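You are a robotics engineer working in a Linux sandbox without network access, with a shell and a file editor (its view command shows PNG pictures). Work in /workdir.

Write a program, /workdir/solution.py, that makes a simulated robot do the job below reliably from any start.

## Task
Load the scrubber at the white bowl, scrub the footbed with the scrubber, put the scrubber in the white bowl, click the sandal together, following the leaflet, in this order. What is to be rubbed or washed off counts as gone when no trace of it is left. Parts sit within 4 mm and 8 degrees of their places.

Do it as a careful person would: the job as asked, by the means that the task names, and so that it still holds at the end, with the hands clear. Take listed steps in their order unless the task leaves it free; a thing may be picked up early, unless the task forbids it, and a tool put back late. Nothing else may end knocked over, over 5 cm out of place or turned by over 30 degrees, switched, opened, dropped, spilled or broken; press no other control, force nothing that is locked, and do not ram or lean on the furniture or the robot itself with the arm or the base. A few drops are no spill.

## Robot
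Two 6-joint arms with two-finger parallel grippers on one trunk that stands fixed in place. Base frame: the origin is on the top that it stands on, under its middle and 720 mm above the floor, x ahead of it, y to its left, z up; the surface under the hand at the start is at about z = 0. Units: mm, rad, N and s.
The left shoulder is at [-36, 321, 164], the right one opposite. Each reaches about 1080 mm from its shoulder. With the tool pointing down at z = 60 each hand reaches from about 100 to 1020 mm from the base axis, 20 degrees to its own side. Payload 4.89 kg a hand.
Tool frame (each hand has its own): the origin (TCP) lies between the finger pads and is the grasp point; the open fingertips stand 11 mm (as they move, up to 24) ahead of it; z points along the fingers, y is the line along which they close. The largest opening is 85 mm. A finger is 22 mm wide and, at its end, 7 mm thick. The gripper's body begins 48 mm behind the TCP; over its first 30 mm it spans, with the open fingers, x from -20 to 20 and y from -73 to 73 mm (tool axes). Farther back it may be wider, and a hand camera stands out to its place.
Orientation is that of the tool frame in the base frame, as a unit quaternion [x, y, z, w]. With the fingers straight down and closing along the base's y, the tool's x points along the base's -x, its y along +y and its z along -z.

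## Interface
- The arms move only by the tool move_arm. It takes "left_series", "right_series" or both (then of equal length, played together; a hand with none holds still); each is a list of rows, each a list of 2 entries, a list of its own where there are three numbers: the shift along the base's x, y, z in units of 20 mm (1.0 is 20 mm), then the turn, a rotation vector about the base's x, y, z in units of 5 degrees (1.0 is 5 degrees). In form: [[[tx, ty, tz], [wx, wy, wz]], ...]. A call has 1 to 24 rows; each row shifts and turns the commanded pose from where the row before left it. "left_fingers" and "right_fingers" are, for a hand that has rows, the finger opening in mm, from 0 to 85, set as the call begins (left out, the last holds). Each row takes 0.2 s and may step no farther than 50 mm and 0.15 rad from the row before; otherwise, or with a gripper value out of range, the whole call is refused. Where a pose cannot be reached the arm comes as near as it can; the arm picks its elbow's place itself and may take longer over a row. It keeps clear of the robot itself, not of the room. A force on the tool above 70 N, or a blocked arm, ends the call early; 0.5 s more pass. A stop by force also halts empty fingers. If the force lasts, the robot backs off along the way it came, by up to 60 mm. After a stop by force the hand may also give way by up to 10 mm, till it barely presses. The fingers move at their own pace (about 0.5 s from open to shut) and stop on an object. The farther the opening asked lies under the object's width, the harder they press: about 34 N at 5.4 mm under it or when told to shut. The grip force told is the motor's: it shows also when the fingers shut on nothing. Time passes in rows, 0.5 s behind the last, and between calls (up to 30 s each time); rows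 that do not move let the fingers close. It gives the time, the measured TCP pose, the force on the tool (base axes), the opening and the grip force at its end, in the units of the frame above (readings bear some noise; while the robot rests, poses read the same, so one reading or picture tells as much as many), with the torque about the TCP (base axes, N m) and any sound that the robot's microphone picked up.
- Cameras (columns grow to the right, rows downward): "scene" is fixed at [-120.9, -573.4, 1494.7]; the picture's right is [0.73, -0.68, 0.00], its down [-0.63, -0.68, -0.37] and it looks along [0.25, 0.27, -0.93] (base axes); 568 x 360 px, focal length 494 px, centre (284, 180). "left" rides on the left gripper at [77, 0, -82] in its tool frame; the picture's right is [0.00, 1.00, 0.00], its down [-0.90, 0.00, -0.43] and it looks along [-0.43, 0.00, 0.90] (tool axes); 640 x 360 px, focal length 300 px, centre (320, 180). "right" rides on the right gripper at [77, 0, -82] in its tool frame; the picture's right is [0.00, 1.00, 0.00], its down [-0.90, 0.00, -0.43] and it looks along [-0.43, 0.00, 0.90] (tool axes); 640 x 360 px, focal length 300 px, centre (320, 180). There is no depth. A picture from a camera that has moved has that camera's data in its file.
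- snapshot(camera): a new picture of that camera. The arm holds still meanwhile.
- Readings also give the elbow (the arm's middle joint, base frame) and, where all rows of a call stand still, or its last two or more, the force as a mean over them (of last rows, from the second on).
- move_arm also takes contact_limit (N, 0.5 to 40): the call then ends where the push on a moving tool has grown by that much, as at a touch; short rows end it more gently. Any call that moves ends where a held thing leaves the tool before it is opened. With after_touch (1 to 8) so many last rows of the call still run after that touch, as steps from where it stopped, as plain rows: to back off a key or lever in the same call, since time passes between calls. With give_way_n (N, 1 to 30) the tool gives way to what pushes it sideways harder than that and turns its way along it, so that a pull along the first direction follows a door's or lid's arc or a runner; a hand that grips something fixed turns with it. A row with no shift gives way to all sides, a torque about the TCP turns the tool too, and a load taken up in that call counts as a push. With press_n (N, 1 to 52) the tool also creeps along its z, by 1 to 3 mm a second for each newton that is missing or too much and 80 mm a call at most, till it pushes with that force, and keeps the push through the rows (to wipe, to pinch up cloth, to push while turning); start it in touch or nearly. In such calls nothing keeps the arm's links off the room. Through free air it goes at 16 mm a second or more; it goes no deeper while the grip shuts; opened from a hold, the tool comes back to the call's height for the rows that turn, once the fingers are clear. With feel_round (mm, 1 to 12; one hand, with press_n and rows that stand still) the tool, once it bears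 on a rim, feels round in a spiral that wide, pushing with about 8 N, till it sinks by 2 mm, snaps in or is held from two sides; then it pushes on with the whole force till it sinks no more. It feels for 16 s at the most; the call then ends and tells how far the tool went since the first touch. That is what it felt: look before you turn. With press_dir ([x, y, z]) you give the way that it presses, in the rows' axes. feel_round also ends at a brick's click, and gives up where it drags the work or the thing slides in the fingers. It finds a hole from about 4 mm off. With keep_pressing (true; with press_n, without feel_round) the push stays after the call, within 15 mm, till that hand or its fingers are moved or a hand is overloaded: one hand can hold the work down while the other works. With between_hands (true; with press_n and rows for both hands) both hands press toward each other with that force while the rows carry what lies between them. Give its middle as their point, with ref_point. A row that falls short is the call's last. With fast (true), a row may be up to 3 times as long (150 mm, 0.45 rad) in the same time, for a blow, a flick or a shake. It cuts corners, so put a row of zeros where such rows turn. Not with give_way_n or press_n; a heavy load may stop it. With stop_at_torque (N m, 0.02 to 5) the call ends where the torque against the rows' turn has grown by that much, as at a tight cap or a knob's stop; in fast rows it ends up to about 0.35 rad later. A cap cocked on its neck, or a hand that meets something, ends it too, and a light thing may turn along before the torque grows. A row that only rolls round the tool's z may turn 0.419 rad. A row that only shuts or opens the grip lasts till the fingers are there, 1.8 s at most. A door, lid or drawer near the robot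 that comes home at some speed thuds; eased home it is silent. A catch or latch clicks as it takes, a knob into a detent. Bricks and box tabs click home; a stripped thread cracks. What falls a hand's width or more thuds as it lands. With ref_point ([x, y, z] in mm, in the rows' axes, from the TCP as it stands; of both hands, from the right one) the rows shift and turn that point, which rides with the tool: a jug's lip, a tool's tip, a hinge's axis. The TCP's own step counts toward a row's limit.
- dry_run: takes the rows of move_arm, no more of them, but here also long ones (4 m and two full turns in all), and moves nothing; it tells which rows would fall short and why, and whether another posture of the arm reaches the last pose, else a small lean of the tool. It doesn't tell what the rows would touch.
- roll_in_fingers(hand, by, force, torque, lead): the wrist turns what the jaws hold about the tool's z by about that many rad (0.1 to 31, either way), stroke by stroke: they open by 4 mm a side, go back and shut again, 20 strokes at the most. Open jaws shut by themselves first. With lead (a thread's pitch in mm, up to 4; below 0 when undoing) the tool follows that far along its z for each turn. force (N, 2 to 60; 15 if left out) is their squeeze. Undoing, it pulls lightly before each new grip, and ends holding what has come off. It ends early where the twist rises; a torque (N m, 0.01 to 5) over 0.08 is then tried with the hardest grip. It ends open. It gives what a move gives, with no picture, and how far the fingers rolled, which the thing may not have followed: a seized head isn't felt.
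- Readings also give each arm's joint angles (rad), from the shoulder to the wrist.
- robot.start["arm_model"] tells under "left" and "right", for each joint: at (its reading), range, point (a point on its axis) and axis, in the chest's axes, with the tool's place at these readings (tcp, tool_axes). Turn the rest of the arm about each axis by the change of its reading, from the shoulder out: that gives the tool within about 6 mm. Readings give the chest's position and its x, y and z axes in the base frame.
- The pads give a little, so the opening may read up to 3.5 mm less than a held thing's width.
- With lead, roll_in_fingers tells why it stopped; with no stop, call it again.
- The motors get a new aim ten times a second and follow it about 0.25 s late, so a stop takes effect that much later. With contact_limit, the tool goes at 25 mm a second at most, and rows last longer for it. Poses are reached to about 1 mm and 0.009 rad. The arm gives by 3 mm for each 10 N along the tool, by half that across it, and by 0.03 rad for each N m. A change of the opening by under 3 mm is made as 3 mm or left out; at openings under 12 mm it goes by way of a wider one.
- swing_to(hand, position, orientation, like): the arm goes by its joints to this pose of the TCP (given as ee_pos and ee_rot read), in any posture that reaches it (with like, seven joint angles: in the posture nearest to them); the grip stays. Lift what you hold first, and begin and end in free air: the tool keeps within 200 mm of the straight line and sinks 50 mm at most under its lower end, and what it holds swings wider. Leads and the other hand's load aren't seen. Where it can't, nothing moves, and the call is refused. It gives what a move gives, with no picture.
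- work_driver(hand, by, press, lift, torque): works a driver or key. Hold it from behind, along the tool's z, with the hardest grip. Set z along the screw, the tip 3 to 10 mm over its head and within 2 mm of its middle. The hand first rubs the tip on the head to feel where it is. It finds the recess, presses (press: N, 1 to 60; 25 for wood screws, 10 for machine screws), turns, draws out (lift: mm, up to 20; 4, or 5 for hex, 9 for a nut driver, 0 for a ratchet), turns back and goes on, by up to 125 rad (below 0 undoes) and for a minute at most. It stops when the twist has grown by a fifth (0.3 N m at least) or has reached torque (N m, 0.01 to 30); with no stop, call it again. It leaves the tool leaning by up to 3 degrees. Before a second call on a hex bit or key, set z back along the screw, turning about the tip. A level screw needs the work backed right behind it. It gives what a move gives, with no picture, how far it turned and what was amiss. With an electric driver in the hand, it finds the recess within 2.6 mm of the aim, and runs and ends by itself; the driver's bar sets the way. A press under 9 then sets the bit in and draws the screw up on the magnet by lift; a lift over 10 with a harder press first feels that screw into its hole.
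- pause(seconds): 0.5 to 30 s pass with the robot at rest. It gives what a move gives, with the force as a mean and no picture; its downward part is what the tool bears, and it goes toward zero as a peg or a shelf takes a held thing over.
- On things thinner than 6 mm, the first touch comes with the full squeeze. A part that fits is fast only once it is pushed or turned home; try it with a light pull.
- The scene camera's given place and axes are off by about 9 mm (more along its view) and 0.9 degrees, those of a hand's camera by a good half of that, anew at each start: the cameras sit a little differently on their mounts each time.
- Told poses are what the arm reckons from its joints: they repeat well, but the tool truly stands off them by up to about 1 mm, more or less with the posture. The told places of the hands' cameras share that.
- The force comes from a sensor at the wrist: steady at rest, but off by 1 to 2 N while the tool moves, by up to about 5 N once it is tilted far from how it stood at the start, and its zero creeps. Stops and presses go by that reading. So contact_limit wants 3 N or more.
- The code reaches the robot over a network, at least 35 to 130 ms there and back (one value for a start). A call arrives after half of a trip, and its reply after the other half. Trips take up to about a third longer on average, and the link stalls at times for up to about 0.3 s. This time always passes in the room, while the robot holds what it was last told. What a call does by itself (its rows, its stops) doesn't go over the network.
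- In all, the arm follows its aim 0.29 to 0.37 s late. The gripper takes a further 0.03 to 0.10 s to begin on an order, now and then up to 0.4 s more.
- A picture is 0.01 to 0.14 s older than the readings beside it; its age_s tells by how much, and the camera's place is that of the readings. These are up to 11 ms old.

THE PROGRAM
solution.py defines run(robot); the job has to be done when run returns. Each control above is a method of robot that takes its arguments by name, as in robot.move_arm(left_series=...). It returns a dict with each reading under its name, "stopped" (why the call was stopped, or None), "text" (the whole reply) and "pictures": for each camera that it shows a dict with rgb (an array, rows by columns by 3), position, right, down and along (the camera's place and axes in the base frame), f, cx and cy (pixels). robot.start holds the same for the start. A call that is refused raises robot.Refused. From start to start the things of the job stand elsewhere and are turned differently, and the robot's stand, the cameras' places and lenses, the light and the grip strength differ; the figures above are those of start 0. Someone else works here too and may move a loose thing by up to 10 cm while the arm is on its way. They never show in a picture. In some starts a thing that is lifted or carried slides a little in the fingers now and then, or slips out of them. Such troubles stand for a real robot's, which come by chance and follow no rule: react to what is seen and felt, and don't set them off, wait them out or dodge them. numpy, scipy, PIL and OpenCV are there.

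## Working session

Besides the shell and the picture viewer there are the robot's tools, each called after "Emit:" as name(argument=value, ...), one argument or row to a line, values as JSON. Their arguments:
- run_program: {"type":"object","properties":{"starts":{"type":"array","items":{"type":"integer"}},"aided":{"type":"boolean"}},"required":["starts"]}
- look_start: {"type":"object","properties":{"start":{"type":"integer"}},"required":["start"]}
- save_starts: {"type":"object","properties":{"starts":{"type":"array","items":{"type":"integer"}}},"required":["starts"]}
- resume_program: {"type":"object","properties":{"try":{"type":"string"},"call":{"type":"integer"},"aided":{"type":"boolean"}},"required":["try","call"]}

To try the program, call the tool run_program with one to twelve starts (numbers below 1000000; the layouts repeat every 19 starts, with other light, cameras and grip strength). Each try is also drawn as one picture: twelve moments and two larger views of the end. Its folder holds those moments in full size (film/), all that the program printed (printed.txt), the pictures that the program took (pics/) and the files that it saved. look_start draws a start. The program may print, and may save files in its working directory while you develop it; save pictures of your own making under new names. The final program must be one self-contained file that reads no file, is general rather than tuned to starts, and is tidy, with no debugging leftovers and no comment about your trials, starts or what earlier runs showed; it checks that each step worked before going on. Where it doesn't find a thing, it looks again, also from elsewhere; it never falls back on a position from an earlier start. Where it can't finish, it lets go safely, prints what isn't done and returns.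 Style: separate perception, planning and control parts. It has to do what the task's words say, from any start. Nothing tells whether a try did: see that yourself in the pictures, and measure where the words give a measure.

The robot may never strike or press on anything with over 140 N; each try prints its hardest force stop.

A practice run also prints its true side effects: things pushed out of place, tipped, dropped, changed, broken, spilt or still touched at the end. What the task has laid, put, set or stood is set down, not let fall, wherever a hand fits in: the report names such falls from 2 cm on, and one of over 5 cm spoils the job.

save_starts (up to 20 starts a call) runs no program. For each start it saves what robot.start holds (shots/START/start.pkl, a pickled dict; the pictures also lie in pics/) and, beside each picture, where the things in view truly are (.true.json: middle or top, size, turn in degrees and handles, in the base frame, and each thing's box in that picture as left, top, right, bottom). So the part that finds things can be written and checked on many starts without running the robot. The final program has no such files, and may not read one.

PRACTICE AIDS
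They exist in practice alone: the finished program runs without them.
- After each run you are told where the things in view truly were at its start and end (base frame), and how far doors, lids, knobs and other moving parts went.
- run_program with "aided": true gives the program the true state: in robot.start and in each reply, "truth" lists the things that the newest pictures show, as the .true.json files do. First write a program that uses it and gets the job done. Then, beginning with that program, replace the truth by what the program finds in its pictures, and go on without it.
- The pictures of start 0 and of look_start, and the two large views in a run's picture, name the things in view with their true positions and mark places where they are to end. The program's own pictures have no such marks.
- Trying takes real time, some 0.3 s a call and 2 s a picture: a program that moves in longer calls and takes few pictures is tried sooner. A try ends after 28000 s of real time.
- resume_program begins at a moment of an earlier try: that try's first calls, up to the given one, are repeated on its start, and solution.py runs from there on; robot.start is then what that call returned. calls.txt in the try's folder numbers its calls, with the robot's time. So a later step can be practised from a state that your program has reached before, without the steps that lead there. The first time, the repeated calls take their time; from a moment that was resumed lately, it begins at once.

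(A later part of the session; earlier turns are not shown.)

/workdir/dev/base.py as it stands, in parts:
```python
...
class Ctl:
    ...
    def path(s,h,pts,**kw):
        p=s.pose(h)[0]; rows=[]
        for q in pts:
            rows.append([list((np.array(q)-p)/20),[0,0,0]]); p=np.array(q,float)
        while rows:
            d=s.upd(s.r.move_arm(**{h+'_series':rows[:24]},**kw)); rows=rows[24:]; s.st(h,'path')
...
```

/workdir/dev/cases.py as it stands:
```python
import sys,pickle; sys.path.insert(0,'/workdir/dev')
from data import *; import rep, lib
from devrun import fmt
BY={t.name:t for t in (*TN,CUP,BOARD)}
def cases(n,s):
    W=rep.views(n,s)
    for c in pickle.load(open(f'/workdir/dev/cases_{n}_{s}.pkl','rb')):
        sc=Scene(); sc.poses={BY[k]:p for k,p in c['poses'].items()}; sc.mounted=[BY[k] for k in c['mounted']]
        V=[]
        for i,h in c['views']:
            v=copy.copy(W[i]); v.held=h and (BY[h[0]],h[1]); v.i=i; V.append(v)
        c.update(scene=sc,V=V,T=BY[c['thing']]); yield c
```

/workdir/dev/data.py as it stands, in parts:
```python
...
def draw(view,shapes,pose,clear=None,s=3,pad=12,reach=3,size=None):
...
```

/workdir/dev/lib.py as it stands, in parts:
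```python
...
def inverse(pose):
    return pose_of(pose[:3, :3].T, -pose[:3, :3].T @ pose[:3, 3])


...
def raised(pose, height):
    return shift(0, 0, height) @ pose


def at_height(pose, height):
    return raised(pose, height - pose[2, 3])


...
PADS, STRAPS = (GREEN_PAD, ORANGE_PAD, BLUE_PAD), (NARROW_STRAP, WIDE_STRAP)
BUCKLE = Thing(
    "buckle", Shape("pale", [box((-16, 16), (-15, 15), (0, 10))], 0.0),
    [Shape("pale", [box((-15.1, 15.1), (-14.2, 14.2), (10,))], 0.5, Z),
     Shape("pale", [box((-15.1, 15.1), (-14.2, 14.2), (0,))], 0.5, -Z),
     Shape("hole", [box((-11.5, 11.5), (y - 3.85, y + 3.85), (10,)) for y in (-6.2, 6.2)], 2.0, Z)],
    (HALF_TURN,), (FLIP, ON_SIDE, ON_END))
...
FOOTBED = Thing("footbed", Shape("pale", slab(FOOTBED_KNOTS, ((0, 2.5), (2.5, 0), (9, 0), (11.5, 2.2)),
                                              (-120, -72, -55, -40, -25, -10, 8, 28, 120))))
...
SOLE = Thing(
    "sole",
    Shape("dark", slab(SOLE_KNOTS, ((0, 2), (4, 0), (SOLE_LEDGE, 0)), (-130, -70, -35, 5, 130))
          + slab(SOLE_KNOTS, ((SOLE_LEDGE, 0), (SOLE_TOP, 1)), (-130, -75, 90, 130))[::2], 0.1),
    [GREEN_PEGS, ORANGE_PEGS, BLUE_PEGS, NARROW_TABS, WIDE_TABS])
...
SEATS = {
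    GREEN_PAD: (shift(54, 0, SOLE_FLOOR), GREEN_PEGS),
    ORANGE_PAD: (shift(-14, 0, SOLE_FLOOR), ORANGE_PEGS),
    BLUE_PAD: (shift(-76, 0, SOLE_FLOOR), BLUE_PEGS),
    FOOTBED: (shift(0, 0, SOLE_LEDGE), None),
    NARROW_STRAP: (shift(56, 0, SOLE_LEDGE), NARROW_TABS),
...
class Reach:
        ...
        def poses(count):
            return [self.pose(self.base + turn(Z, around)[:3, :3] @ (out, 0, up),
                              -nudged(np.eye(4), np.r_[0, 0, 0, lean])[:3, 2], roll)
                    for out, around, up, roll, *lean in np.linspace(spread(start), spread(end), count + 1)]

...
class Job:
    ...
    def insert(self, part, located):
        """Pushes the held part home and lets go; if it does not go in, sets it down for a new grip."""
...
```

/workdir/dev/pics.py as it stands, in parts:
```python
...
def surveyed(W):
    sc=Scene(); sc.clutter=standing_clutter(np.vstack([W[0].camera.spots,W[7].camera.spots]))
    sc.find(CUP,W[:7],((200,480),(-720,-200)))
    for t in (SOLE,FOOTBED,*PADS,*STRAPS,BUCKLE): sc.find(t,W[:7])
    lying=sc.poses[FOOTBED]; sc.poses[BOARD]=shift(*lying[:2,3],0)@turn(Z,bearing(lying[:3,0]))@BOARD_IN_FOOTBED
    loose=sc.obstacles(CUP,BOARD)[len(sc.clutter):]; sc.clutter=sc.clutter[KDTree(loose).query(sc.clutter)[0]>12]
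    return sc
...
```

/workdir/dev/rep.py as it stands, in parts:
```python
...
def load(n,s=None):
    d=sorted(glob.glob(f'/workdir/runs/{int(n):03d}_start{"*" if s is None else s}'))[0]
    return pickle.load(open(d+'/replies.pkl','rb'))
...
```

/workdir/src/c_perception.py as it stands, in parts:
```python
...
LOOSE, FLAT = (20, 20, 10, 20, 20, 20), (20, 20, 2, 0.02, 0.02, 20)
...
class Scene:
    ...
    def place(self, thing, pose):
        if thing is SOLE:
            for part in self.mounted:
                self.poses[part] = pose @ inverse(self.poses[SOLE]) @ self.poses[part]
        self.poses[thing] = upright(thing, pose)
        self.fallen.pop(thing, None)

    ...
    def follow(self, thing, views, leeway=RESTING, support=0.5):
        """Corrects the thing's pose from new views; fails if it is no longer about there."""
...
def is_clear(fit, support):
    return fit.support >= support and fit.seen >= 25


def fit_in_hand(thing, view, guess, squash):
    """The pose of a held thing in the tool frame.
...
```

View /workdir/v/a.png

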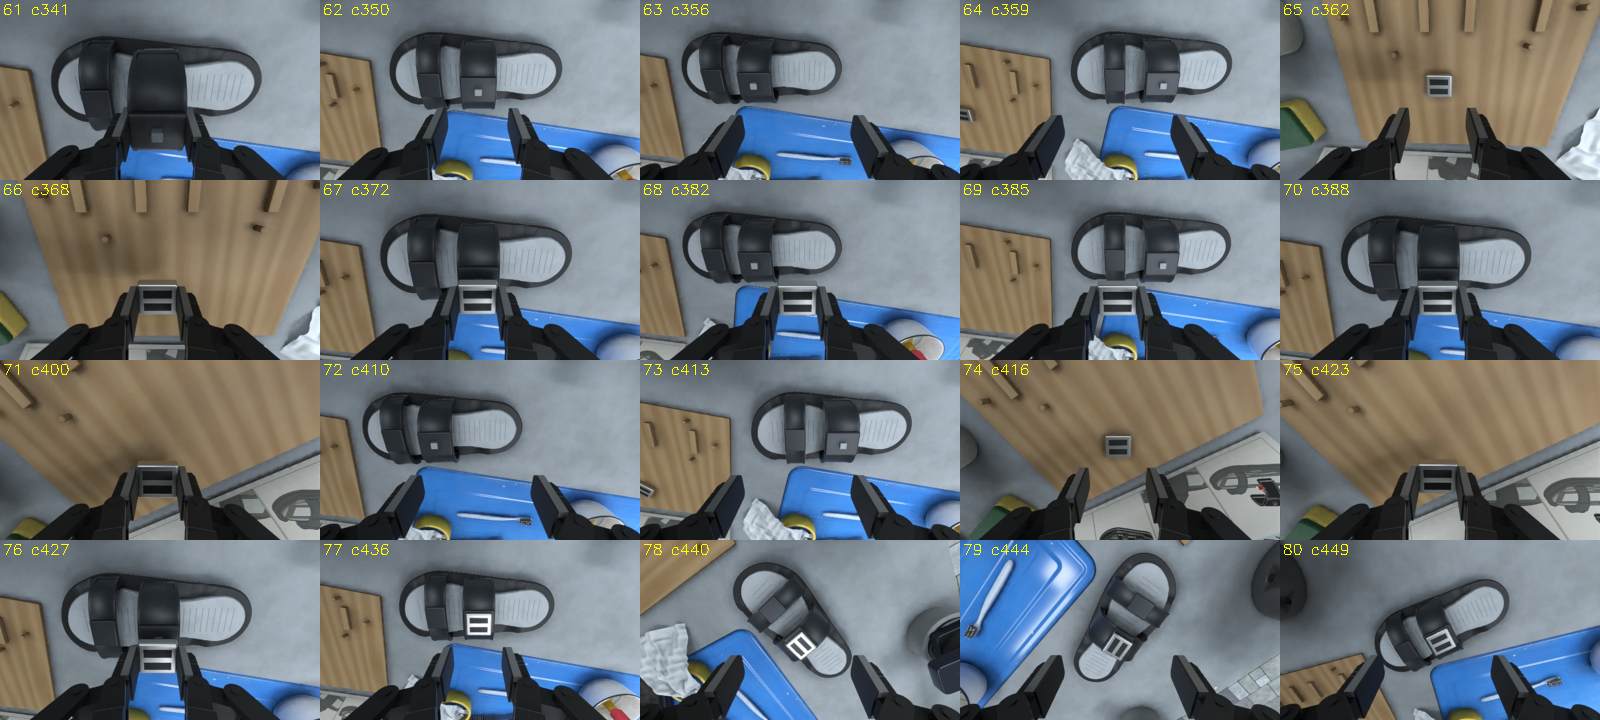

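```bash
cd /workdir; cat > /tmp/t.py <<'E'
import sys,glob; sys.path.insert(0,'/workdir/dev')
from pics import *
W=pickle.load(open('/tmp/W222.pkl','rb')); sc=surveyed(W)
print(fmt(sc.poses[BUCKLE])); ims=[]
def D(v,p): ims.append(cv2.resize(draw(v,[BUCKLE.body]+BUCKLE.marks,p,size=(400,400)),(400,400)))
for h,ks in ((65,(66,67,68,69,70,71)),(74,(75,76))):
    if h==74: sc.place(BUCKLE,at_height(W[71].tool@g,8))
    W[h].opening=48.; print(sc.follow(BUCKLE,[W[h]]),fmt(sc.poses[BUCKLE])); D(W[h],sc.poses[BUCKLE])
    for k in ks:
        v=W[k]; v.opening=32.; v.cache.pop('hand',None)
        if k==ks[0]:
            tool=raised(v.tool,-45); g=inverse(tool)@sc.poses[BUCKLE]; g[1,3]=0; print('guess',fmt(g),fmt(v.tool))
        f=fit_in_hand(BUCKLE,v,g,0.); print(k,fmt(f),fmt(v.tool@f.pose))
        if is_clear(f,.45): g=f.pose
        D(v,v.tool@g)
for t in (*PADS,FOOTBED,*STRAPS): sc.poses[t]=sc.poses[SOLE]@SEATS[t][0]; sc.mounted.append(t)
for a in (63,68,72):
    if a==68:
        for v in W[a:a+2]: v.held=(BUCKLE,g)
    print(sc.follow(SOLE,W[a:a+2],FLAT,.42),fmt(sc.poses[SOLE]),fmt(sc.poses[SOLE]@SEATS[BUCKLE][0]))
cv2.imwrite('/workdir/v/a.png',cv2.resize(np.vstack([np.hstack(ims[:5]),np.hstack(ims[5:])]),None,fx=.7,fy=.7))
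E
python3 /tmp/t.py
```

```text
(376.1 -474.9 7.6 | 0.3 2.6 90.7)
True (377.0 -474.6 7.0 | 0.0 -0.0 91.0)
guess (0.3 0.0 25.4 | 180.0 -0.1 90.1) (377.4 -475.0 77.4 | 179.9 -0.0 -178.9)
66 [sup 0.77 n136 (-0.1 -0.0 25.2 | -179.7 -0.1 90.1) sq0.01] (377.5 -474.9 52.2 | 0.3 0.0 91.0)
67 [sup 0.75 n134 (-0.6 -0.0 25.7 | 179.9 -0.2 90.1) sq0.01] (218.4 -141.4 105.4 | -0.4 0.1 101.0)
68 [sup 0.76 n136 (-1.0 -0.0 24.8 | -179.8 -0.2 90.1) sq-0.00] (207.2 -87.2 150.8 | 0.1 0.1 101.4)
69 [sup 0.76 n137 (-1.2 -0.0 25.1 | -179.9 -0.2 90.2) sq-0.01] (229.0 -194.7 150.3 | 0.2 0.1 100.9)
70 [sup 0.74 n137 (-1.4 -0.0 25.3 | 179.9 -0.1 90.2) sq-0.01] (217.2 -141.3 106.4 | -0.1 0.0 101.4)
71 [sup 0.86 n137 (3.4 0.1 17.5 | 177.0 0.1 90.3) sq0.04] (414.7 -475.9 44.5 | -2.4 -0.1 59.6)
False (414.7 -475.9 8.0 | -2.4 -0.1 59.6)
guess (6.9 0.0 25.1 | 177.7 0.4 90.4) (420.6 -479.5 78.1 | -179.7 0.1 150.0)
75 [sup 0.72 n136 (-1.6 0.0 28.0 | 178.9 0.3 90.4)] (422.0 -480.4 50.1 | -1.2 0.0 59.6)
76 [sup 0.70 n136 (-2.0 -0.0 28.5 | 178.9 0.0 90.3) sq-0.00] (218.6 -141.0 104.5 | -1.8 0.1 101.8)
True (218.6 -145.0 0.4 | -0.0 -0.0 -78.8) (217.9 -141.0 84.3 | -0.0 -0.0 -78.8)
True (218.1 -144.9 0.3 | -0.0 -0.0 -78.5) (217.3 -141.0 84.2 | -0.0 -0.0 -78.5)
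True (216.8 -144.9 -0.0 | -0.0 -0.0 -77.8) (215.9 -140.9 83.9 | -0.0 -0.0 -77.8)
```

View /workdir/v/a.png

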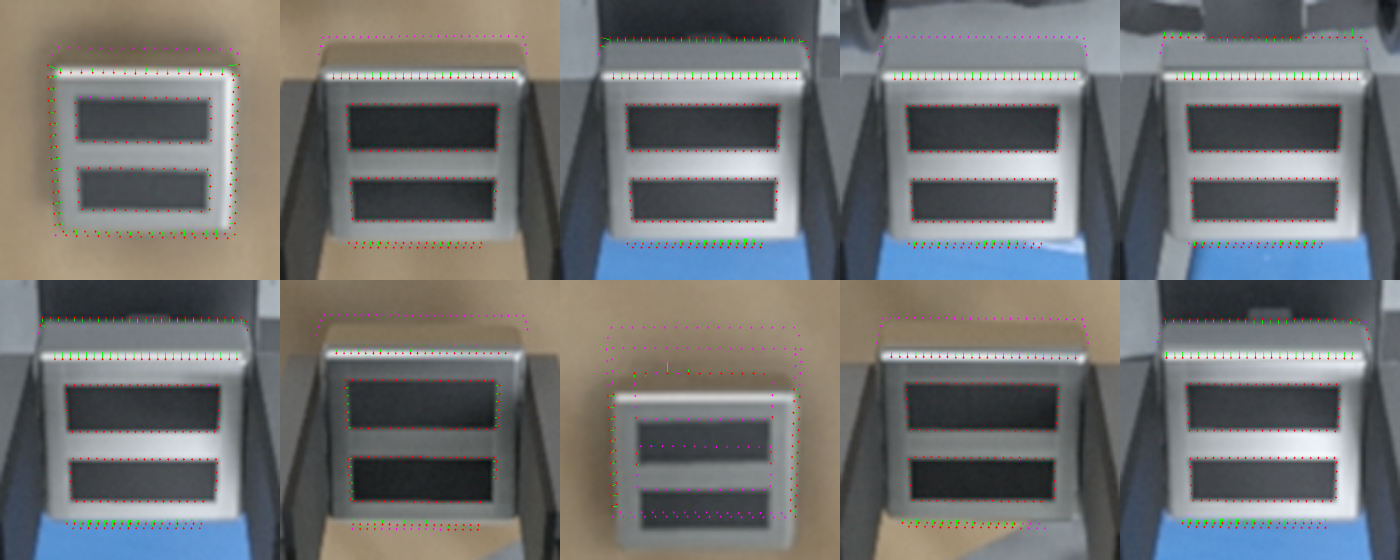

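```bash
cd /workdir && ls && cmp solution.py dev/sol031.py && echo same && wc -l solution.py && grep -n "DIRT_CONTRAST" src/*.py && cat build.sh
```

```text
build.sh
dev
pics
runs
shots
solution.py
src
start0
v
same
1946 solution.py
src/c_perception.py:571:DIRT_CONTRAST = 0.065
src/c_perception.py:588:        dirty &= (plain < (1 - DIRT_CONTRAST) * around) | (shown == 0)
#!/bin/bash
cd /workdir; cat src/[a-z]_*.py > dev/lib.py
[ "$1" = final ] && python3 - <<'P'
import re
s=open('dev/lib.py').read()
s=s.replace('def trace(*words):\n    pass\n\n\n','')
s=re.sub(r'(?m)^ +trace\(.*\n','',s)
assert 'trace' not in s
open('solution.py','w').write(s)
P
exit 0
```

```bash
cd /workdir && sed -n 1,520p solution.py
```

```text
"""Scrub the footbed and click the buckle sandal together.

The file has five parts: geometry, models of the things, perception, planning and control.
Lengths are in mm and angles in degrees unless a name says otherwise; poses are 4x4 matrices.
"""
import collections
import contextlib
import copy
import dataclasses
import functools
import itertools

import cv2
import numpy as np
from scipy.interpolate import CubicSpline
from scipy.ndimage import maximum_filter
from scipy.optimize import least_squares
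from scipy.spatial import ConvexHull, KDTree
from scipy.spatial.transform import Rotation

# ======================================================================================
# Geometry
# ======================================================================================

X, Y, Z = np.eye(3)


def shift(x, y=None, z=None):
    pose = np.eye(4)
    pose[:3, 3] = x if y is None else (x, y, z)
    return pose


def turn(axis, degrees):
    pose = np.eye(4)
    pose[:3, :3] = Rotation.from_rotvec(np.radians(degrees) * np.asarray(axis, float)).as_matrix()
    return pose


def pose_of(rotation, position):
    pose = shift(position)
    pose[:3, :3] = rotation[:3, :3]
    return pose


def inverse(pose):
    return pose_of(pose[:3, :3].T, -pose[:3, :3].T @ pose[:3, 3])


def carry(pose, points):
    return np.asarray(points, float) @ pose[:3, :3].T + pose[:3, 3]


def unit(vectors):
    vectors = np.asarray(vectors, float)
    return vectors / np.maximum(np.linalg.norm(vectors, axis=-1, keepdims=True), 1e-9)


def wrap(degrees):
    return (degrees + 180) % 360 - 180


def bearing(vector):
    return np.degrees(np.arctan2(vector[1], vector[0]))


def angle_between(a, b):
    return np.degrees(np.arccos(np.clip(unit(a) @ unit(b), -1, 1)))


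def rotation_between(start, end):
    """Rotation vector (degrees, base axes) that turns one pose into the other."""
    return np.degrees(Rotation.from_matrix(end[:3, :3] @ start[:3, :3].T).as_rotvec())


def gap(a, b):
    return np.linalg.norm(a[:3, 3] - b[:3, 3]), np.linalg.norm(rotation_between(a, b))


def nudged(pose, step):
    """The pose shifted by step[:3] and turned about its own origin by step[3:], in base axes."""
    spin = Rotation.from_rotvec(np.radians(step[3:])).as_matrix()
    return pose_of(spin @ pose[:3, :3], pose[:3, 3] + step[:3])


def swing(start, end):
    """The shortest turn that takes one direction to the other."""
    return turn(unit(np.cross(start, end)), angle_between(start, end))


def raised(pose, height):
    return shift(0, 0, height) @ pose


def at_height(pose, height):
    return raised(pose, height - pose[2, 3])


DOWN = turn(Y, 180)


def hand_pose(position, yaw=0.0, lean=0.0):
    """Fingers down, turned by yaw; a positive lean tips the camera's side of the hand upward."""
    return shift(position) @ turn(Z, yaw) @ turn(Y, lean) @ DOWN


# ======================================================================================
# Models of the things and of the hand
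# ======================================================================================
# A model is a union of convex pieces, each given by its corner points. A thing's origin is
# the middle of its underside; on the sandal, x points to the toe.

TABLE_TOP, BOARD_TOP = 0.0, 8.0


def box(xs, ys, zs):
    return np.array(list(itertools.product(xs, ys, zs)), float)


def rounded(half_x, half_y, radius, steps=5):
    """Outline of a rectangle with round corners."""
    points = []
    for quarter, (sx, sy) in enumerate(((1, 1), (-1, 1), (-1, -1), (1, -1))):
        angles = np.radians(90 * quarter + np.linspace(0, 90, steps))
        points.append(np.c_[sx * (half_x - radius) + radius * np.cos(angles),
                            sy * (half_y - radius) + radius * np.sin(angles)])
    return np.vstack(points)


def circle(radius, x=0.0, y=0.0, steps=24):
    angles = np.arange(steps) * 2 * np.pi / steps
    return np.c_[x + radius * np.cos(angles), y + radius * np.sin(angles)]


def stack(*levels):
    """The piece that joins flat outlines, each given with its height."""
    return np.vstack([np.c_[outline, np.full(len(outline), z)] for outline, z in levels])


def prism(outline, bottom, top):
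    return stack((outline, bottom), (outline, top))


def slab(knots, profile, cuts):
    """A smooth outline, drawn in by (height, inset) steps and cut at some x into pieces."""
    knots = np.vstack([knots, knots[:1]])
    along = np.r_[0, np.cumsum(np.linalg.norm(np.diff(knots, axis=0), axis=1))]
    curve = CubicSpline(along, knots, bc_type="periodic")
    at = np.linspace(0, along[-1], 140, endpoint=False)
    outline, inward = curve(at), unit(curve(at, 1)) @ [[0, 1], [-1, 0]]
    spans = [(outline[:, 0] > a - 2.5) & (outline[:, 0] < b + 2.5) for a, b in zip(cuts, cuts[1:])]
    return [stack(*[((outline + inset * inward)[span], z) for z, inset in profile]) for span in spans]


def arch(knots, width, foot, block):
    """A strap: a band through (y, z, thickness) knots, with two feet and a block on top."""
    band = CubicSpline(np.arange(len(knots)), knots)
    sections = []
    for at in np.linspace(0, len(knots) - 1, 9):
        y, z, thickness = band(at)
        slope = unit(band(at, 1)[:2])
        rim = box((-width / 2, width / 2), (-thickness / 2, thickness / 2), (0,))
        sections.append(np.c_[rim[:, 0], y + slope[1] * rim[:, 1], z - slope[0] * rim[:, 1]])
    half = [np.vstack(pair) for pair in zip(sections, sections[1:])]
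    half.append(box((-width / 2, width / 2), foot[:2], (0, foot[2])))
    top = box((-width / 2, width / 2), (-block[0], block[0]), block[1:])
    return half + [piece * (1, -1, 1) for piece in half] + [top]


class Shape:
    """Pieces that show in a picture by one look; a flat mark is seen only from its front."""

    def __init__(self, look, pieces, weight=1.0, front=None):
        self.look, self.pieces, self.weight, self.front = look, pieces, weight, front
        self.corners = np.vstack(pieces)
        self.splits = np.cumsum([len(piece) for piece in pieces])[:-1]


class Thing:
    """A body with marks, the turns that leave it alike, and the ways in which it can rest."""

    def __init__(self, name, body, marks=(), alike=(), rests=(), round_=False):
        self.name, self.body, self.marks, self.round = name, body, list(marks), round_
        corners = np.vstack([shape.corners for shape in (body, *marks)])
        self.middle = (corners.min(axis=0) + corners.max(axis=0)) / 2
        self.radius = np.linalg.norm(corners - self.middle, axis=1).max()
        about = shift(self.middle)
        self.alike = [np.eye(4)] + [about @ spin @ inverse(about) for spin in alike]
        self.rests = []
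        for spin in (np.eye(4), *rests):
            rest = spin @ inverse(about)
            self.rests.append(raised(rest, -carry(rest, corners)[:, 2].min()))
        self.skin = skin_of([piece for shape in (body, *marks) for piece in shape.pieces
                             if shape.front is None])


def skin_of(pieces, spacing=3.0):
    """Points spread over the faces of the pieces."""
    points = []
    for piece in pieces:
        for a, b, c in piece[ConvexHull(piece, qhull_options="QJ").simplices]:
            count = int(max(np.linalg.norm([b - a, c - a, c - b], axis=1)) / spacing) + 1
            u, v = np.mgrid[0:count + 1, 0:count + 1].reshape(2, -1, 1) / count
            points.append((a + u * (b - a) + v * (c - a))[(u + v)[:, 0] < 1.001])
    points = np.vstack(points)
    return points[np.unique(np.round(points / spacing), axis=0, return_index=True)[1]]


def hollowed(points, rim, inset, floor):
    """The points, with those that lie farther than the inset within the rim brought down to the floor."""
    depths = np.array([cv2.pointPolygonTest(np.float32(rim), (x, y), True) for x, y, _ in points])
    return np.c_[points[:, :2], np.where(depths > inset, np.minimum(points[:, 2], floor), points[:, 2])]


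HALF_TURN, FLIP, ON_SIDE, ON_END = turn(Z, 180), turn(X, 180), turn(Y, 90), turn(X, 90)
PAD_HEIGHT = 12.0


def make_pad(look, half_x, half_y, radius, holes):
    is_round = radius == half_x
    rim = circle(radius, steps=32) if is_round else rounded(half_x, half_y, radius)
    body = Shape(look, [prism(rim, 0, PAD_HEIGHT)])
    marks = [Shape("hole", [stack((circle(3.65, *hole), z)) for hole in holes], front=front)
             for z, front in ((PAD_HEIGHT, Z), (0, -Z))]
    return Thing(look + " pad", body, marks, (HALF_TURN, FLIP, FLIP @ HALF_TURN),
                 (ON_SIDE, ON_END), is_round)


def make_strap(name, width, knots, foot, block, marks=()):
    thing = Thing(name, Shape("dark", arch(np.array(knots), width, foot, block)), marks,
                  (HALF_TURN,), (ON_SIDE, turn(Y, 40), FLIP))
    thing.width, thing.top, thing.foot_y = width, block[2], (foot[0] + foot[1]) / 2
    return thing


GREEN_PAD = make_pad("green", 16.9, 26.85, 7.1, [(0, -14), (0, 14)])
ORANGE_PAD = make_pad("orange", 18.9, 14.95, 7.1, [(-9, 0), (9, 0)])
BLUE_PAD = make_pad("blue", 18.8, 18.8, 18.8, [(0, 0)])

NARROW_KNOTS = [(49.4, 10, 10.5), (48.7, 19, 6.9), (42.9, 31.4, 5.1), (32.2, 40.1, 5.4), (14, 44.7, 5.3)]
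WIDE_KNOTS = [(42.4, 10.1, 10.8), (41.7, 25, 6.3), (37.3, 38.6, 5.1), (29.2, 49.4, 5.2), (14, 56.9, 5.4)]
STUD = Shape("pale", [box((-3.9, 3.9), (-3.9, 3.9), (68,))], 3.0, Z)
NARROW_STRAP = make_strap("narrow strap", 27.7, NARROW_KNOTS, (44.1, 53.8, 10), (15.1, 42, 48.7))
WIDE_STRAP = make_strap("wide strap", 41.6, WIDE_KNOTS, (37.4, 47.3, 10.5), (15.3, 54.1, 61.9), [STUD])
PADS, STRAPS = (GREEN_PAD, ORANGE_PAD, BLUE_PAD), (NARROW_STRAP, WIDE_STRAP)

BUCKLE = Thing(
    "buckle", Shape("pale", [box((-16, 16), (-15, 15), (0, 10))], 0.0),
    [Shape("pale", [box((-15.1, 15.1), (-14.2, 14.2), (10,))], 0.5, Z),
     Shape("pale", [box((-15.1, 15.1), (-14.2, 14.2), (0,))], 0.5, -Z),
     Shape("hole", [box((-11.5, 11.5), (y - 3.85, y + 3.85), (10,)) for y in (-6.2, 6.2)], 2.0, Z)],
    (HALF_TURN,), (FLIP, ON_SIDE, ON_END))

FOOTBED_KNOTS = [(-117.5, 0.5), (-108.2, -21.7), (-84.9, -32.3), (-64.1, -29.8), (-34, -25.9), (1.1, -30.3),
                 (28.6, -37.4), (58.4, -41.7), (90.9, -33.8), (111.2, -15), (117.2, 6.5), (110.1, 25.9),
                 (90.8, 37.6), (58.5, 41.8), (28.7, 38.1), (1.1, 30.8), (-34, 25.9), (-64.1, 29.7),
                 (-87.8, 31.9), (-108.7, 21.2)]
FOOTBED = Thing("footbed", Shape("pale", slab(FOOTBED_KNOTS, ((0, 2.5), (2.5, 0), (9, 0), (11.5, 2.2)),
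                                              (-120, -72, -55, -40, -25, -10, 8, 28, 120))))
FOOTBED_TOP = 11.0

SOLE_KNOTS = [(-128, 0), (-119, -25.5), (-99, -40), (-75, -44.5), (-35, -47.5), (15, -53.5), (57.5, -57.5),
              (94, -48), (120, -24.5), (129, 7.5), (118, 37.5), (94, 52), (57.5, 56.5), (15, 53), (-35, 47.3),
              (-75, 44.5), (-99, 40), (-119, 26.5)]
SOLE_FLOOR, SOLE_LEDGE, SOLE_TOP = 10.0, 22.0, 30.0


def pegs(look, *places):
    return Shape(look, [stack((circle(2.8, *at), SOLE_FLOOR), (circle(2.8, *at), 18.5), (circle(2.3, *at), 20))
                        for at in places])


def tabs(x, y, half_length, half_width=1.95):
    return Shape("pale", [box((x - half_length, x + half_length), (side * y - half_width, side * y + half_width),
                              (SOLE_TOP,)) for side in (-1, 1)], front=Z)


GREEN_PEGS, ORANGE_PEGS = pegs("green", (54, -14), (54, 14)), pegs("orange", (-23, 0), (-5, 0))
BLUE_PEGS, NARROW_TABS, WIDE_TABS = pegs("blue", (-76, 0)), tabs(56, 49.0, 9.4), tabs(-4, 42.5, 16.4)
SOLE = Thing(
    "sole",
    Shape("dark", slab(SOLE_KNOTS, ((0, 2), (4, 0), (SOLE_LEDGE, 0)), (-130, -70, -35, 5, 130))
          + slab(SOLE_KNOTS, ((SOLE_LEDGE, 0), (SOLE_TOP, 1)), (-130, -75, 90, 130))[::2], 0.1),
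    [GREEN_PEGS, ORANGE_PEGS, BLUE_PEGS, NARROW_TABS, WIDE_TABS])
# As an obstacle the sole is hollow, and its pegs count as lower than they are: fingertips may rest on them.
SOLE.skin = np.vstack([hollowed(SOLE.skin, FOOTBED_KNOTS, 7.0, SOLE_FLOOR),
                       skin_of(GREEN_PEGS.pieces + ORANGE_PEGS.pieces + BLUE_PEGS.pieces) - 4 * Z])

SCRUBBER = Thing(
    "scrubber", Shape("red", [stack((circle(10), 51), (circle(12.3), 54), (circle(12.3), 82), (circle(10), 85))]),
    [Shape("yellow", [prism(circle(16.6), 15, 25), prism(circle(8.5), 25, 53)]),
     Shape("dark", [prism(circle(14), 0, 15)], 0.0)], rests=(turn(Y, 95), turn(Y, 50)), round_=True)

BOWL_FLOOR, BOWL_TOP, BOWL_RADIUS = 5.0, 60.5, 55.0
BOWL = Thing(
    "white bowl", Shape("white", [stack((circle(47, steps=40), 0), (circle(BOWL_RADIUS, steps=40), BOWL_TOP))], 0.0),
    [Shape("white", [stack((circle(53.4, steps=48), BOWL_TOP))], front=Z)], round_=True)
BOWL.skin = BOWL.skin[(BOWL.skin[:, 2] < BOWL_TOP - 0.1) | (np.hypot(*BOWL.skin[:, :2].T) > BOWL_RADIUS - 4)]

CUP = Thing("cup", Shape("cream", [stack((circle(33, steps=32), 0), (circle(38, steps=32), 95))]), round_=True)

# The board; its place is given in the frame of the footbed, which lies on its rails between its pins.
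BOARD_IN_FOOTBED = shift(-1, 68, 0)
BOARD_HALF = np.array([145.0, 120.0])
BOARD_PINS = [prism(circle(3, x, y, 8), BOARD_TOP, 21)
              for x, y in ((-75, -31), (-75, -104), (70, -22), (70, -113), (123, -60), (-120, -66))]
BOARD_RAILS = [box((x - 5, x + 5), (-90, -45), (BOARD_TOP, 15)) for x in (-84, -12, 35, 90)]
BOARD_PLATE = box(*np.outer(BOARD_HALF, (-1, 1)), (0, BOARD_TOP))
BOARD = Thing("board", Shape("wood", [BOARD_PLATE, *BOARD_PINS, *BOARD_RAILS]))

# Each part's seat in the frame of the sole, and the mark that it then covers.
SEATS = {
    GREEN_PAD: (shift(54, 0, SOLE_FLOOR), GREEN_PEGS),
    ORANGE_PAD: (shift(-14, 0, SOLE_FLOOR), ORANGE_PEGS),
    BLUE_PAD: (shift(-76, 0, SOLE_FLOOR), BLUE_PEGS),
    FOOTBED: (shift(0, 0, SOLE_LEDGE), None),
    NARROW_STRAP: (shift(56, 0, SOLE_LEDGE), NARROW_TABS),
    WIDE_STRAP: (shift(-4, 0, SOLE_LEDGE), WIDE_TABS),
    BUCKLE: (shift(-4, 0, SOLE_LEDGE + WIDE_STRAP.top), STUD),
}
SEATED_FOOTBED = Shape("pale", [carry(SEATS[FOOTBED][0], piece) for piece in FOOTBED.body.pieces], 0.1)
SEATED_STUD = Shape("pale", [carry(SEATS[WIDE_STRAP][0], STUD.corners)], 3.0, Z)

MOUNT = shift(77, 0, -82) @ turn(Y, -25.45) @ turn(Z, 90)
FULL_OPENING = 85.0


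def fingertip(opening):
    """How far the fingertips stand ahead of the grasp point."""
    return np.interp(opening, (0, 25, 40, 60, 72, 85), (24.1, 23.8, 22.4, 19.0, 15.8, 11.0))


def hand_boxes(opening):
    """The hand as (low corner, high corner) boxes in the tool frame; the first two are the pads."""
    inner, tip = opening / 2, fingertip(opening)
    finger = [((-11, inner, tip - 38), (11, inner + 7, tip)),
              ((-9, inner + 7, tip - 40), (9, inner + 13.5, tip - 7)),
              ((-14, inner, tip - 46), (14, inner + 22, tip - 36)),
              ((-20, inner - 8, tip - 62), (20, inner + 36, tip - 44))]
    boxes = []
    for low, high in finger:
        boxes += [(low, high), ((low[0], -high[1], low[2]), (high[0], -low[1], high[2]))]
    reach = min(76.0, inner + 62)
    boxes += [((-20, -reach, -100), (20, reach, tip - 62)), ((-18, -30, -100), (18, 30, -49)),
              ((-40, -40, -290), (40, 40, -98)), ((-56, -19, -124), (-30, 19, -83)),
              ((38, -22, -128), (99, 22, -82))]
    return np.array(boxes, float)


def finger_pads(opening):
    """The two pads as the hand's own camera sees them."""
    face = np.vstack([rounded(11, 11, 4.0)[:10] + (0, -0.4), [(-11, -26.5), (11, -26.5)]])
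    pad = prism(face, opening / 2, opening / 2 + 6.6)[:, (0, 2, 1)]
    return Shape("shade", [pad, pad * (1, -1, 1)])


# ======================================================================================
# Perception
# ======================================================================================

READING_NOISE = np.array([1.6, 1.6, 0.9])


def ramp(values, zero, one):
    return np.clip((values - zero) / (one - zero), 0, 1)


def sample(image, pixels):
    """The image at an array of (column, row) places with two leading axes."""
    pixels = pixels.astype(np.float32)
    return cv2.remap(image, pixels[..., 0], pixels[..., 1], cv2.INTER_LINEAR, borderMode=cv2.BORDER_REPLICATE)


def pick(image, pixels):
    """The image at the nearest whole pixels; the border stands for all that lies outside."""
    whole = (pixels + 0.5).astype(int)
    return image[np.clip(whole[..., 1], 0, image.shape[0] - 1), np.clip(whole[..., 0], 0, image.shape[1] - 1)]


def blurred(image, spread=1.0):
    return cv2.GaussianBlur(image, (0, 0), spread)


def disc(radius):
    return cv2.getStructuringElement(cv2.MORPH_ELLIPSE, (2 * radius + 1,) * 2)


def told_pose(picture):
    axes = Rotation.from_matrix(np.array([picture[key] for key in ("right", "down", "along")]).T)
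    return pose_of(axes.as_matrix(), picture["position"])


class Camera:
    """A hand's camera: its told mount, how it truly sits there and how it shows grey."""

    def __init__(self, tool, picture):
        off = (inverse(tool @ MOUNT) @ told_pose(picture))[:3, 3]
        self.mount = MOUNT @ shift(np.where(np.abs(off) > READING_NOISE, off, 0))
        self.correction, self.grey = np.eye(4), np.full(3, 125.0)


class View:
    """One picture of a hand's camera, with the place that it was taken from."""

    def __init__(self, camera, picture, opening):
        self.camera, self.opening, self.rgb = camera, opening, picture["rgb"]
        self.told = told_pose(picture)
        self.tool = self.told @ inverse(camera.mount)
        self.focal, self.centre = picture["f"], np.array([picture["cx"], picture["cy"]]) - 0.5
        self.held = None
        self.cache = {}

    @property
    def pose(self):
        return self.told @ self.camera.correction

    def from_tool(self, tool=np.eye(4)):
        """The same picture in a world that has the tool at the given pose."""
        view = copy.copy(self)
        view.told, view.tool, view.held = tool @ self.camera.mount, tool, None
        return view

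    def project(self, points):
        local = carry(inverse(self.pose), points)
        return self.focal * local[..., :2] / np.maximum(local[..., 2:], 5.0) + self.centre

    def rays(self, pixels):
        flat = (pixels - self.centre) / self.focal
        return unit(np.concatenate([flat, np.ones_like(flat[..., :1])], -1) @ self.pose[:3, :3].T)

    def cover(self, pieces, pose, margin=0):
        """The mask of the pixels that the pieces fill."""
        mask = np.zeros(self.rgb.shape[:2], np.uint8)
        for piece in pieces:
            corners = np.clip(self.project(carry(pose, piece)), -2000, 2000)
            cv2.fillConvexPoly(mask, cv2.convexHull(np.round(corners * 8).astype(np.int32)), 1, shift=3)
        return cv2.dilate(mask, np.ones((2 * margin + 1,) * 2, np.uint8))

    def clear(self, hiding=()):
        """The mask of the pixels that neither the hand, its load nor the given things hide."""
        if "hand" not in self.cache:
            boxes = hand_boxes(self.opening)[:8]
            self.cache["hand"] = self.cover([box(*ends.T) for ends in boxes], self.tool, 2)
        hidden = self.cache["hand"].copy()
        for thing, pose in hiding:
            hidden |= self.cover(thing.body.pieces, pose, 2)
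        if self.held:
            hidden |= self.cover(self.held[0].body.pieces, self.tool @ self.held[1], 5)
        hidden[:2] = hidden[-2:] = hidden[:, :2] = hidden[:, -2:] = 1
        return 1 - hidden

    @property
    def colour(self):
        """The picture in units of the table's grey."""
        return blurred(self.rgb / self.camera.grey, 0.6).astype(np.float32)

    def look(self, name):
        """How much each pixel looks like the named material, from 0 to 1."""
        if name not in self.cache:
            self.cache[name] = material(self.colour, name).astype(np.float32)
        return self.cache[name]


def material(colour, name):
    red, green, blue = cv2.split(colour)
    light = (red + green + blue) / 3
    warm = (red - blue) / (3 * light + 0.16)
    leafy = (green - (red + blue) / 2) / (3 * light + 0.16)
    plain = ramp(np.hypot(warm, leafy), 0.13, 0.04)
    return {
        "dark": lambda: np.maximum(plain * ramp(light, 0.9, 0.4), ramp(light, 0.42, 0.25)),
        "shade": lambda: ramp(light, 1.6, 0.4),
        "hole": lambda: ramp(light / cv2.dilate(light + 0.05, np.ones((9, 9))), 0.95, 0.5),
        "pale": lambda: plain * (ramp(light, 0.3, 0.6) + ramp(light, 0.6, 1.2)) / 2,
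        "white": lambda: ramp(np.hypot(warm, leafy), 0.16, 0.08) * ramp(light, 0.7, 1.6),
        "cream": lambda: ramp(warm, 0.008, 0.028) * ramp(warm, 0.11, 0.08) * ramp(np.abs(leafy), 0.05, 0.03),
        "green": lambda: ramp(leafy, 0.04, 0.17) * ramp(warm, 0.2, 0.1),
        "blue": lambda: ramp(warm, -0.06, -0.24),
        "orange": lambda: ramp(warm, 0.2, 0.36) * ramp(np.abs(leafy + 0.01), 0.11, 0.06),
        "red": lambda: ramp(leafy, -0.06, -0.14),
        "yellow": lambda: ramp(warm, 0.2, 0.33) * ramp(leafy, 0.02, 0.07),
    }[name]()


def outline(view, shape, pose, clear, spacing=3.0):
    """Points on the shape's visible outline: their places in space and picture, and their normals."""
    corners = carry(pose, shape.corners)
    if shape.front is not None and unit(view.pose[:3, 3] - corners[0]) @ pose[:3, :3] @ shape.front < 0.25:
        return np.zeros((0, 3)), np.zeros((0, 2)), np.zeros((0, 2))
    flat = view.project(corners)
    hulls = [cv2.convexHull(piece, returnPoints=False)[:, 0] + first
             for first, piece in zip(np.r_[0, shape.splits], np.split(flat.astype(np.float32), shape.splits))]
    starts, ends = np.concatenate(hulls), np.concatenate([np.roll(hull, -1) for hull in hulls])
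    sides = flat[ends] - flat[starts]
    lengths, outward = np.linalg.norm(sides, axis=1) + 1e-9, unit(sides) @ [[0, -1], [1, 0]]
    passed = np.cumsum(lengths)
    at = np.arange(spacing / 2, passed[-1], max(spacing, passed[-1] / 1500))
    side = np.searchsorted(passed, at)
    rest = ((passed[side] - at) / lengths[side])[:, None]
    points = corners[starts[side]] * rest + corners[ends[side]] * (1 - rest)
    pixels, normals = view.project(points), outward[side]
    beyond = (pixels + 0.1 * normals) @ outward.T - (flat[starts] * outward).sum(axis=1)
    beyond = np.maximum.reduceat(beyond, np.cumsum([0] + [len(hull) for hull in hulls[:-1]]), axis=1)
    keep = (beyond.min(axis=1) > 0) & (pick(clear, pixels) == 1)
    return points[keep], pixels[keep], normals[keep]


def find_edges(view, look, pixels, normals, reach):
    """For each point, the way along its normal to the material's edge, and how plain that edge is."""
    if "colour" not in view.cache:
        view.cache["colour"] = view.colour
    steps = np.arange(-reach - 2, reach + 2.01, 0.5)
    lines = pixels[:, None] + steps[:, None] * normals[:, None]
    aside = (normals @ [[0, 1], [-1, 0]])[:, None]
    colour = sum(sample(view.cache["colour"], lines + k * aside) for k in (-1, 0, 1)) / 3
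    likeness = sample(view.look(look), lines)
    change = colour[:, 2:] - colour[:, :-2]
    slope = np.linalg.norm(change - 0.5 * change.mean(axis=2, keepdims=True), axis=2)
    before, middle, after = slope[:, 2:-4], slope[:, 3:-3], slope[:, 4:-2]
    contrast = np.clip(likeness[:, :-8] - likeness[:, 8:], 0, 1)
```

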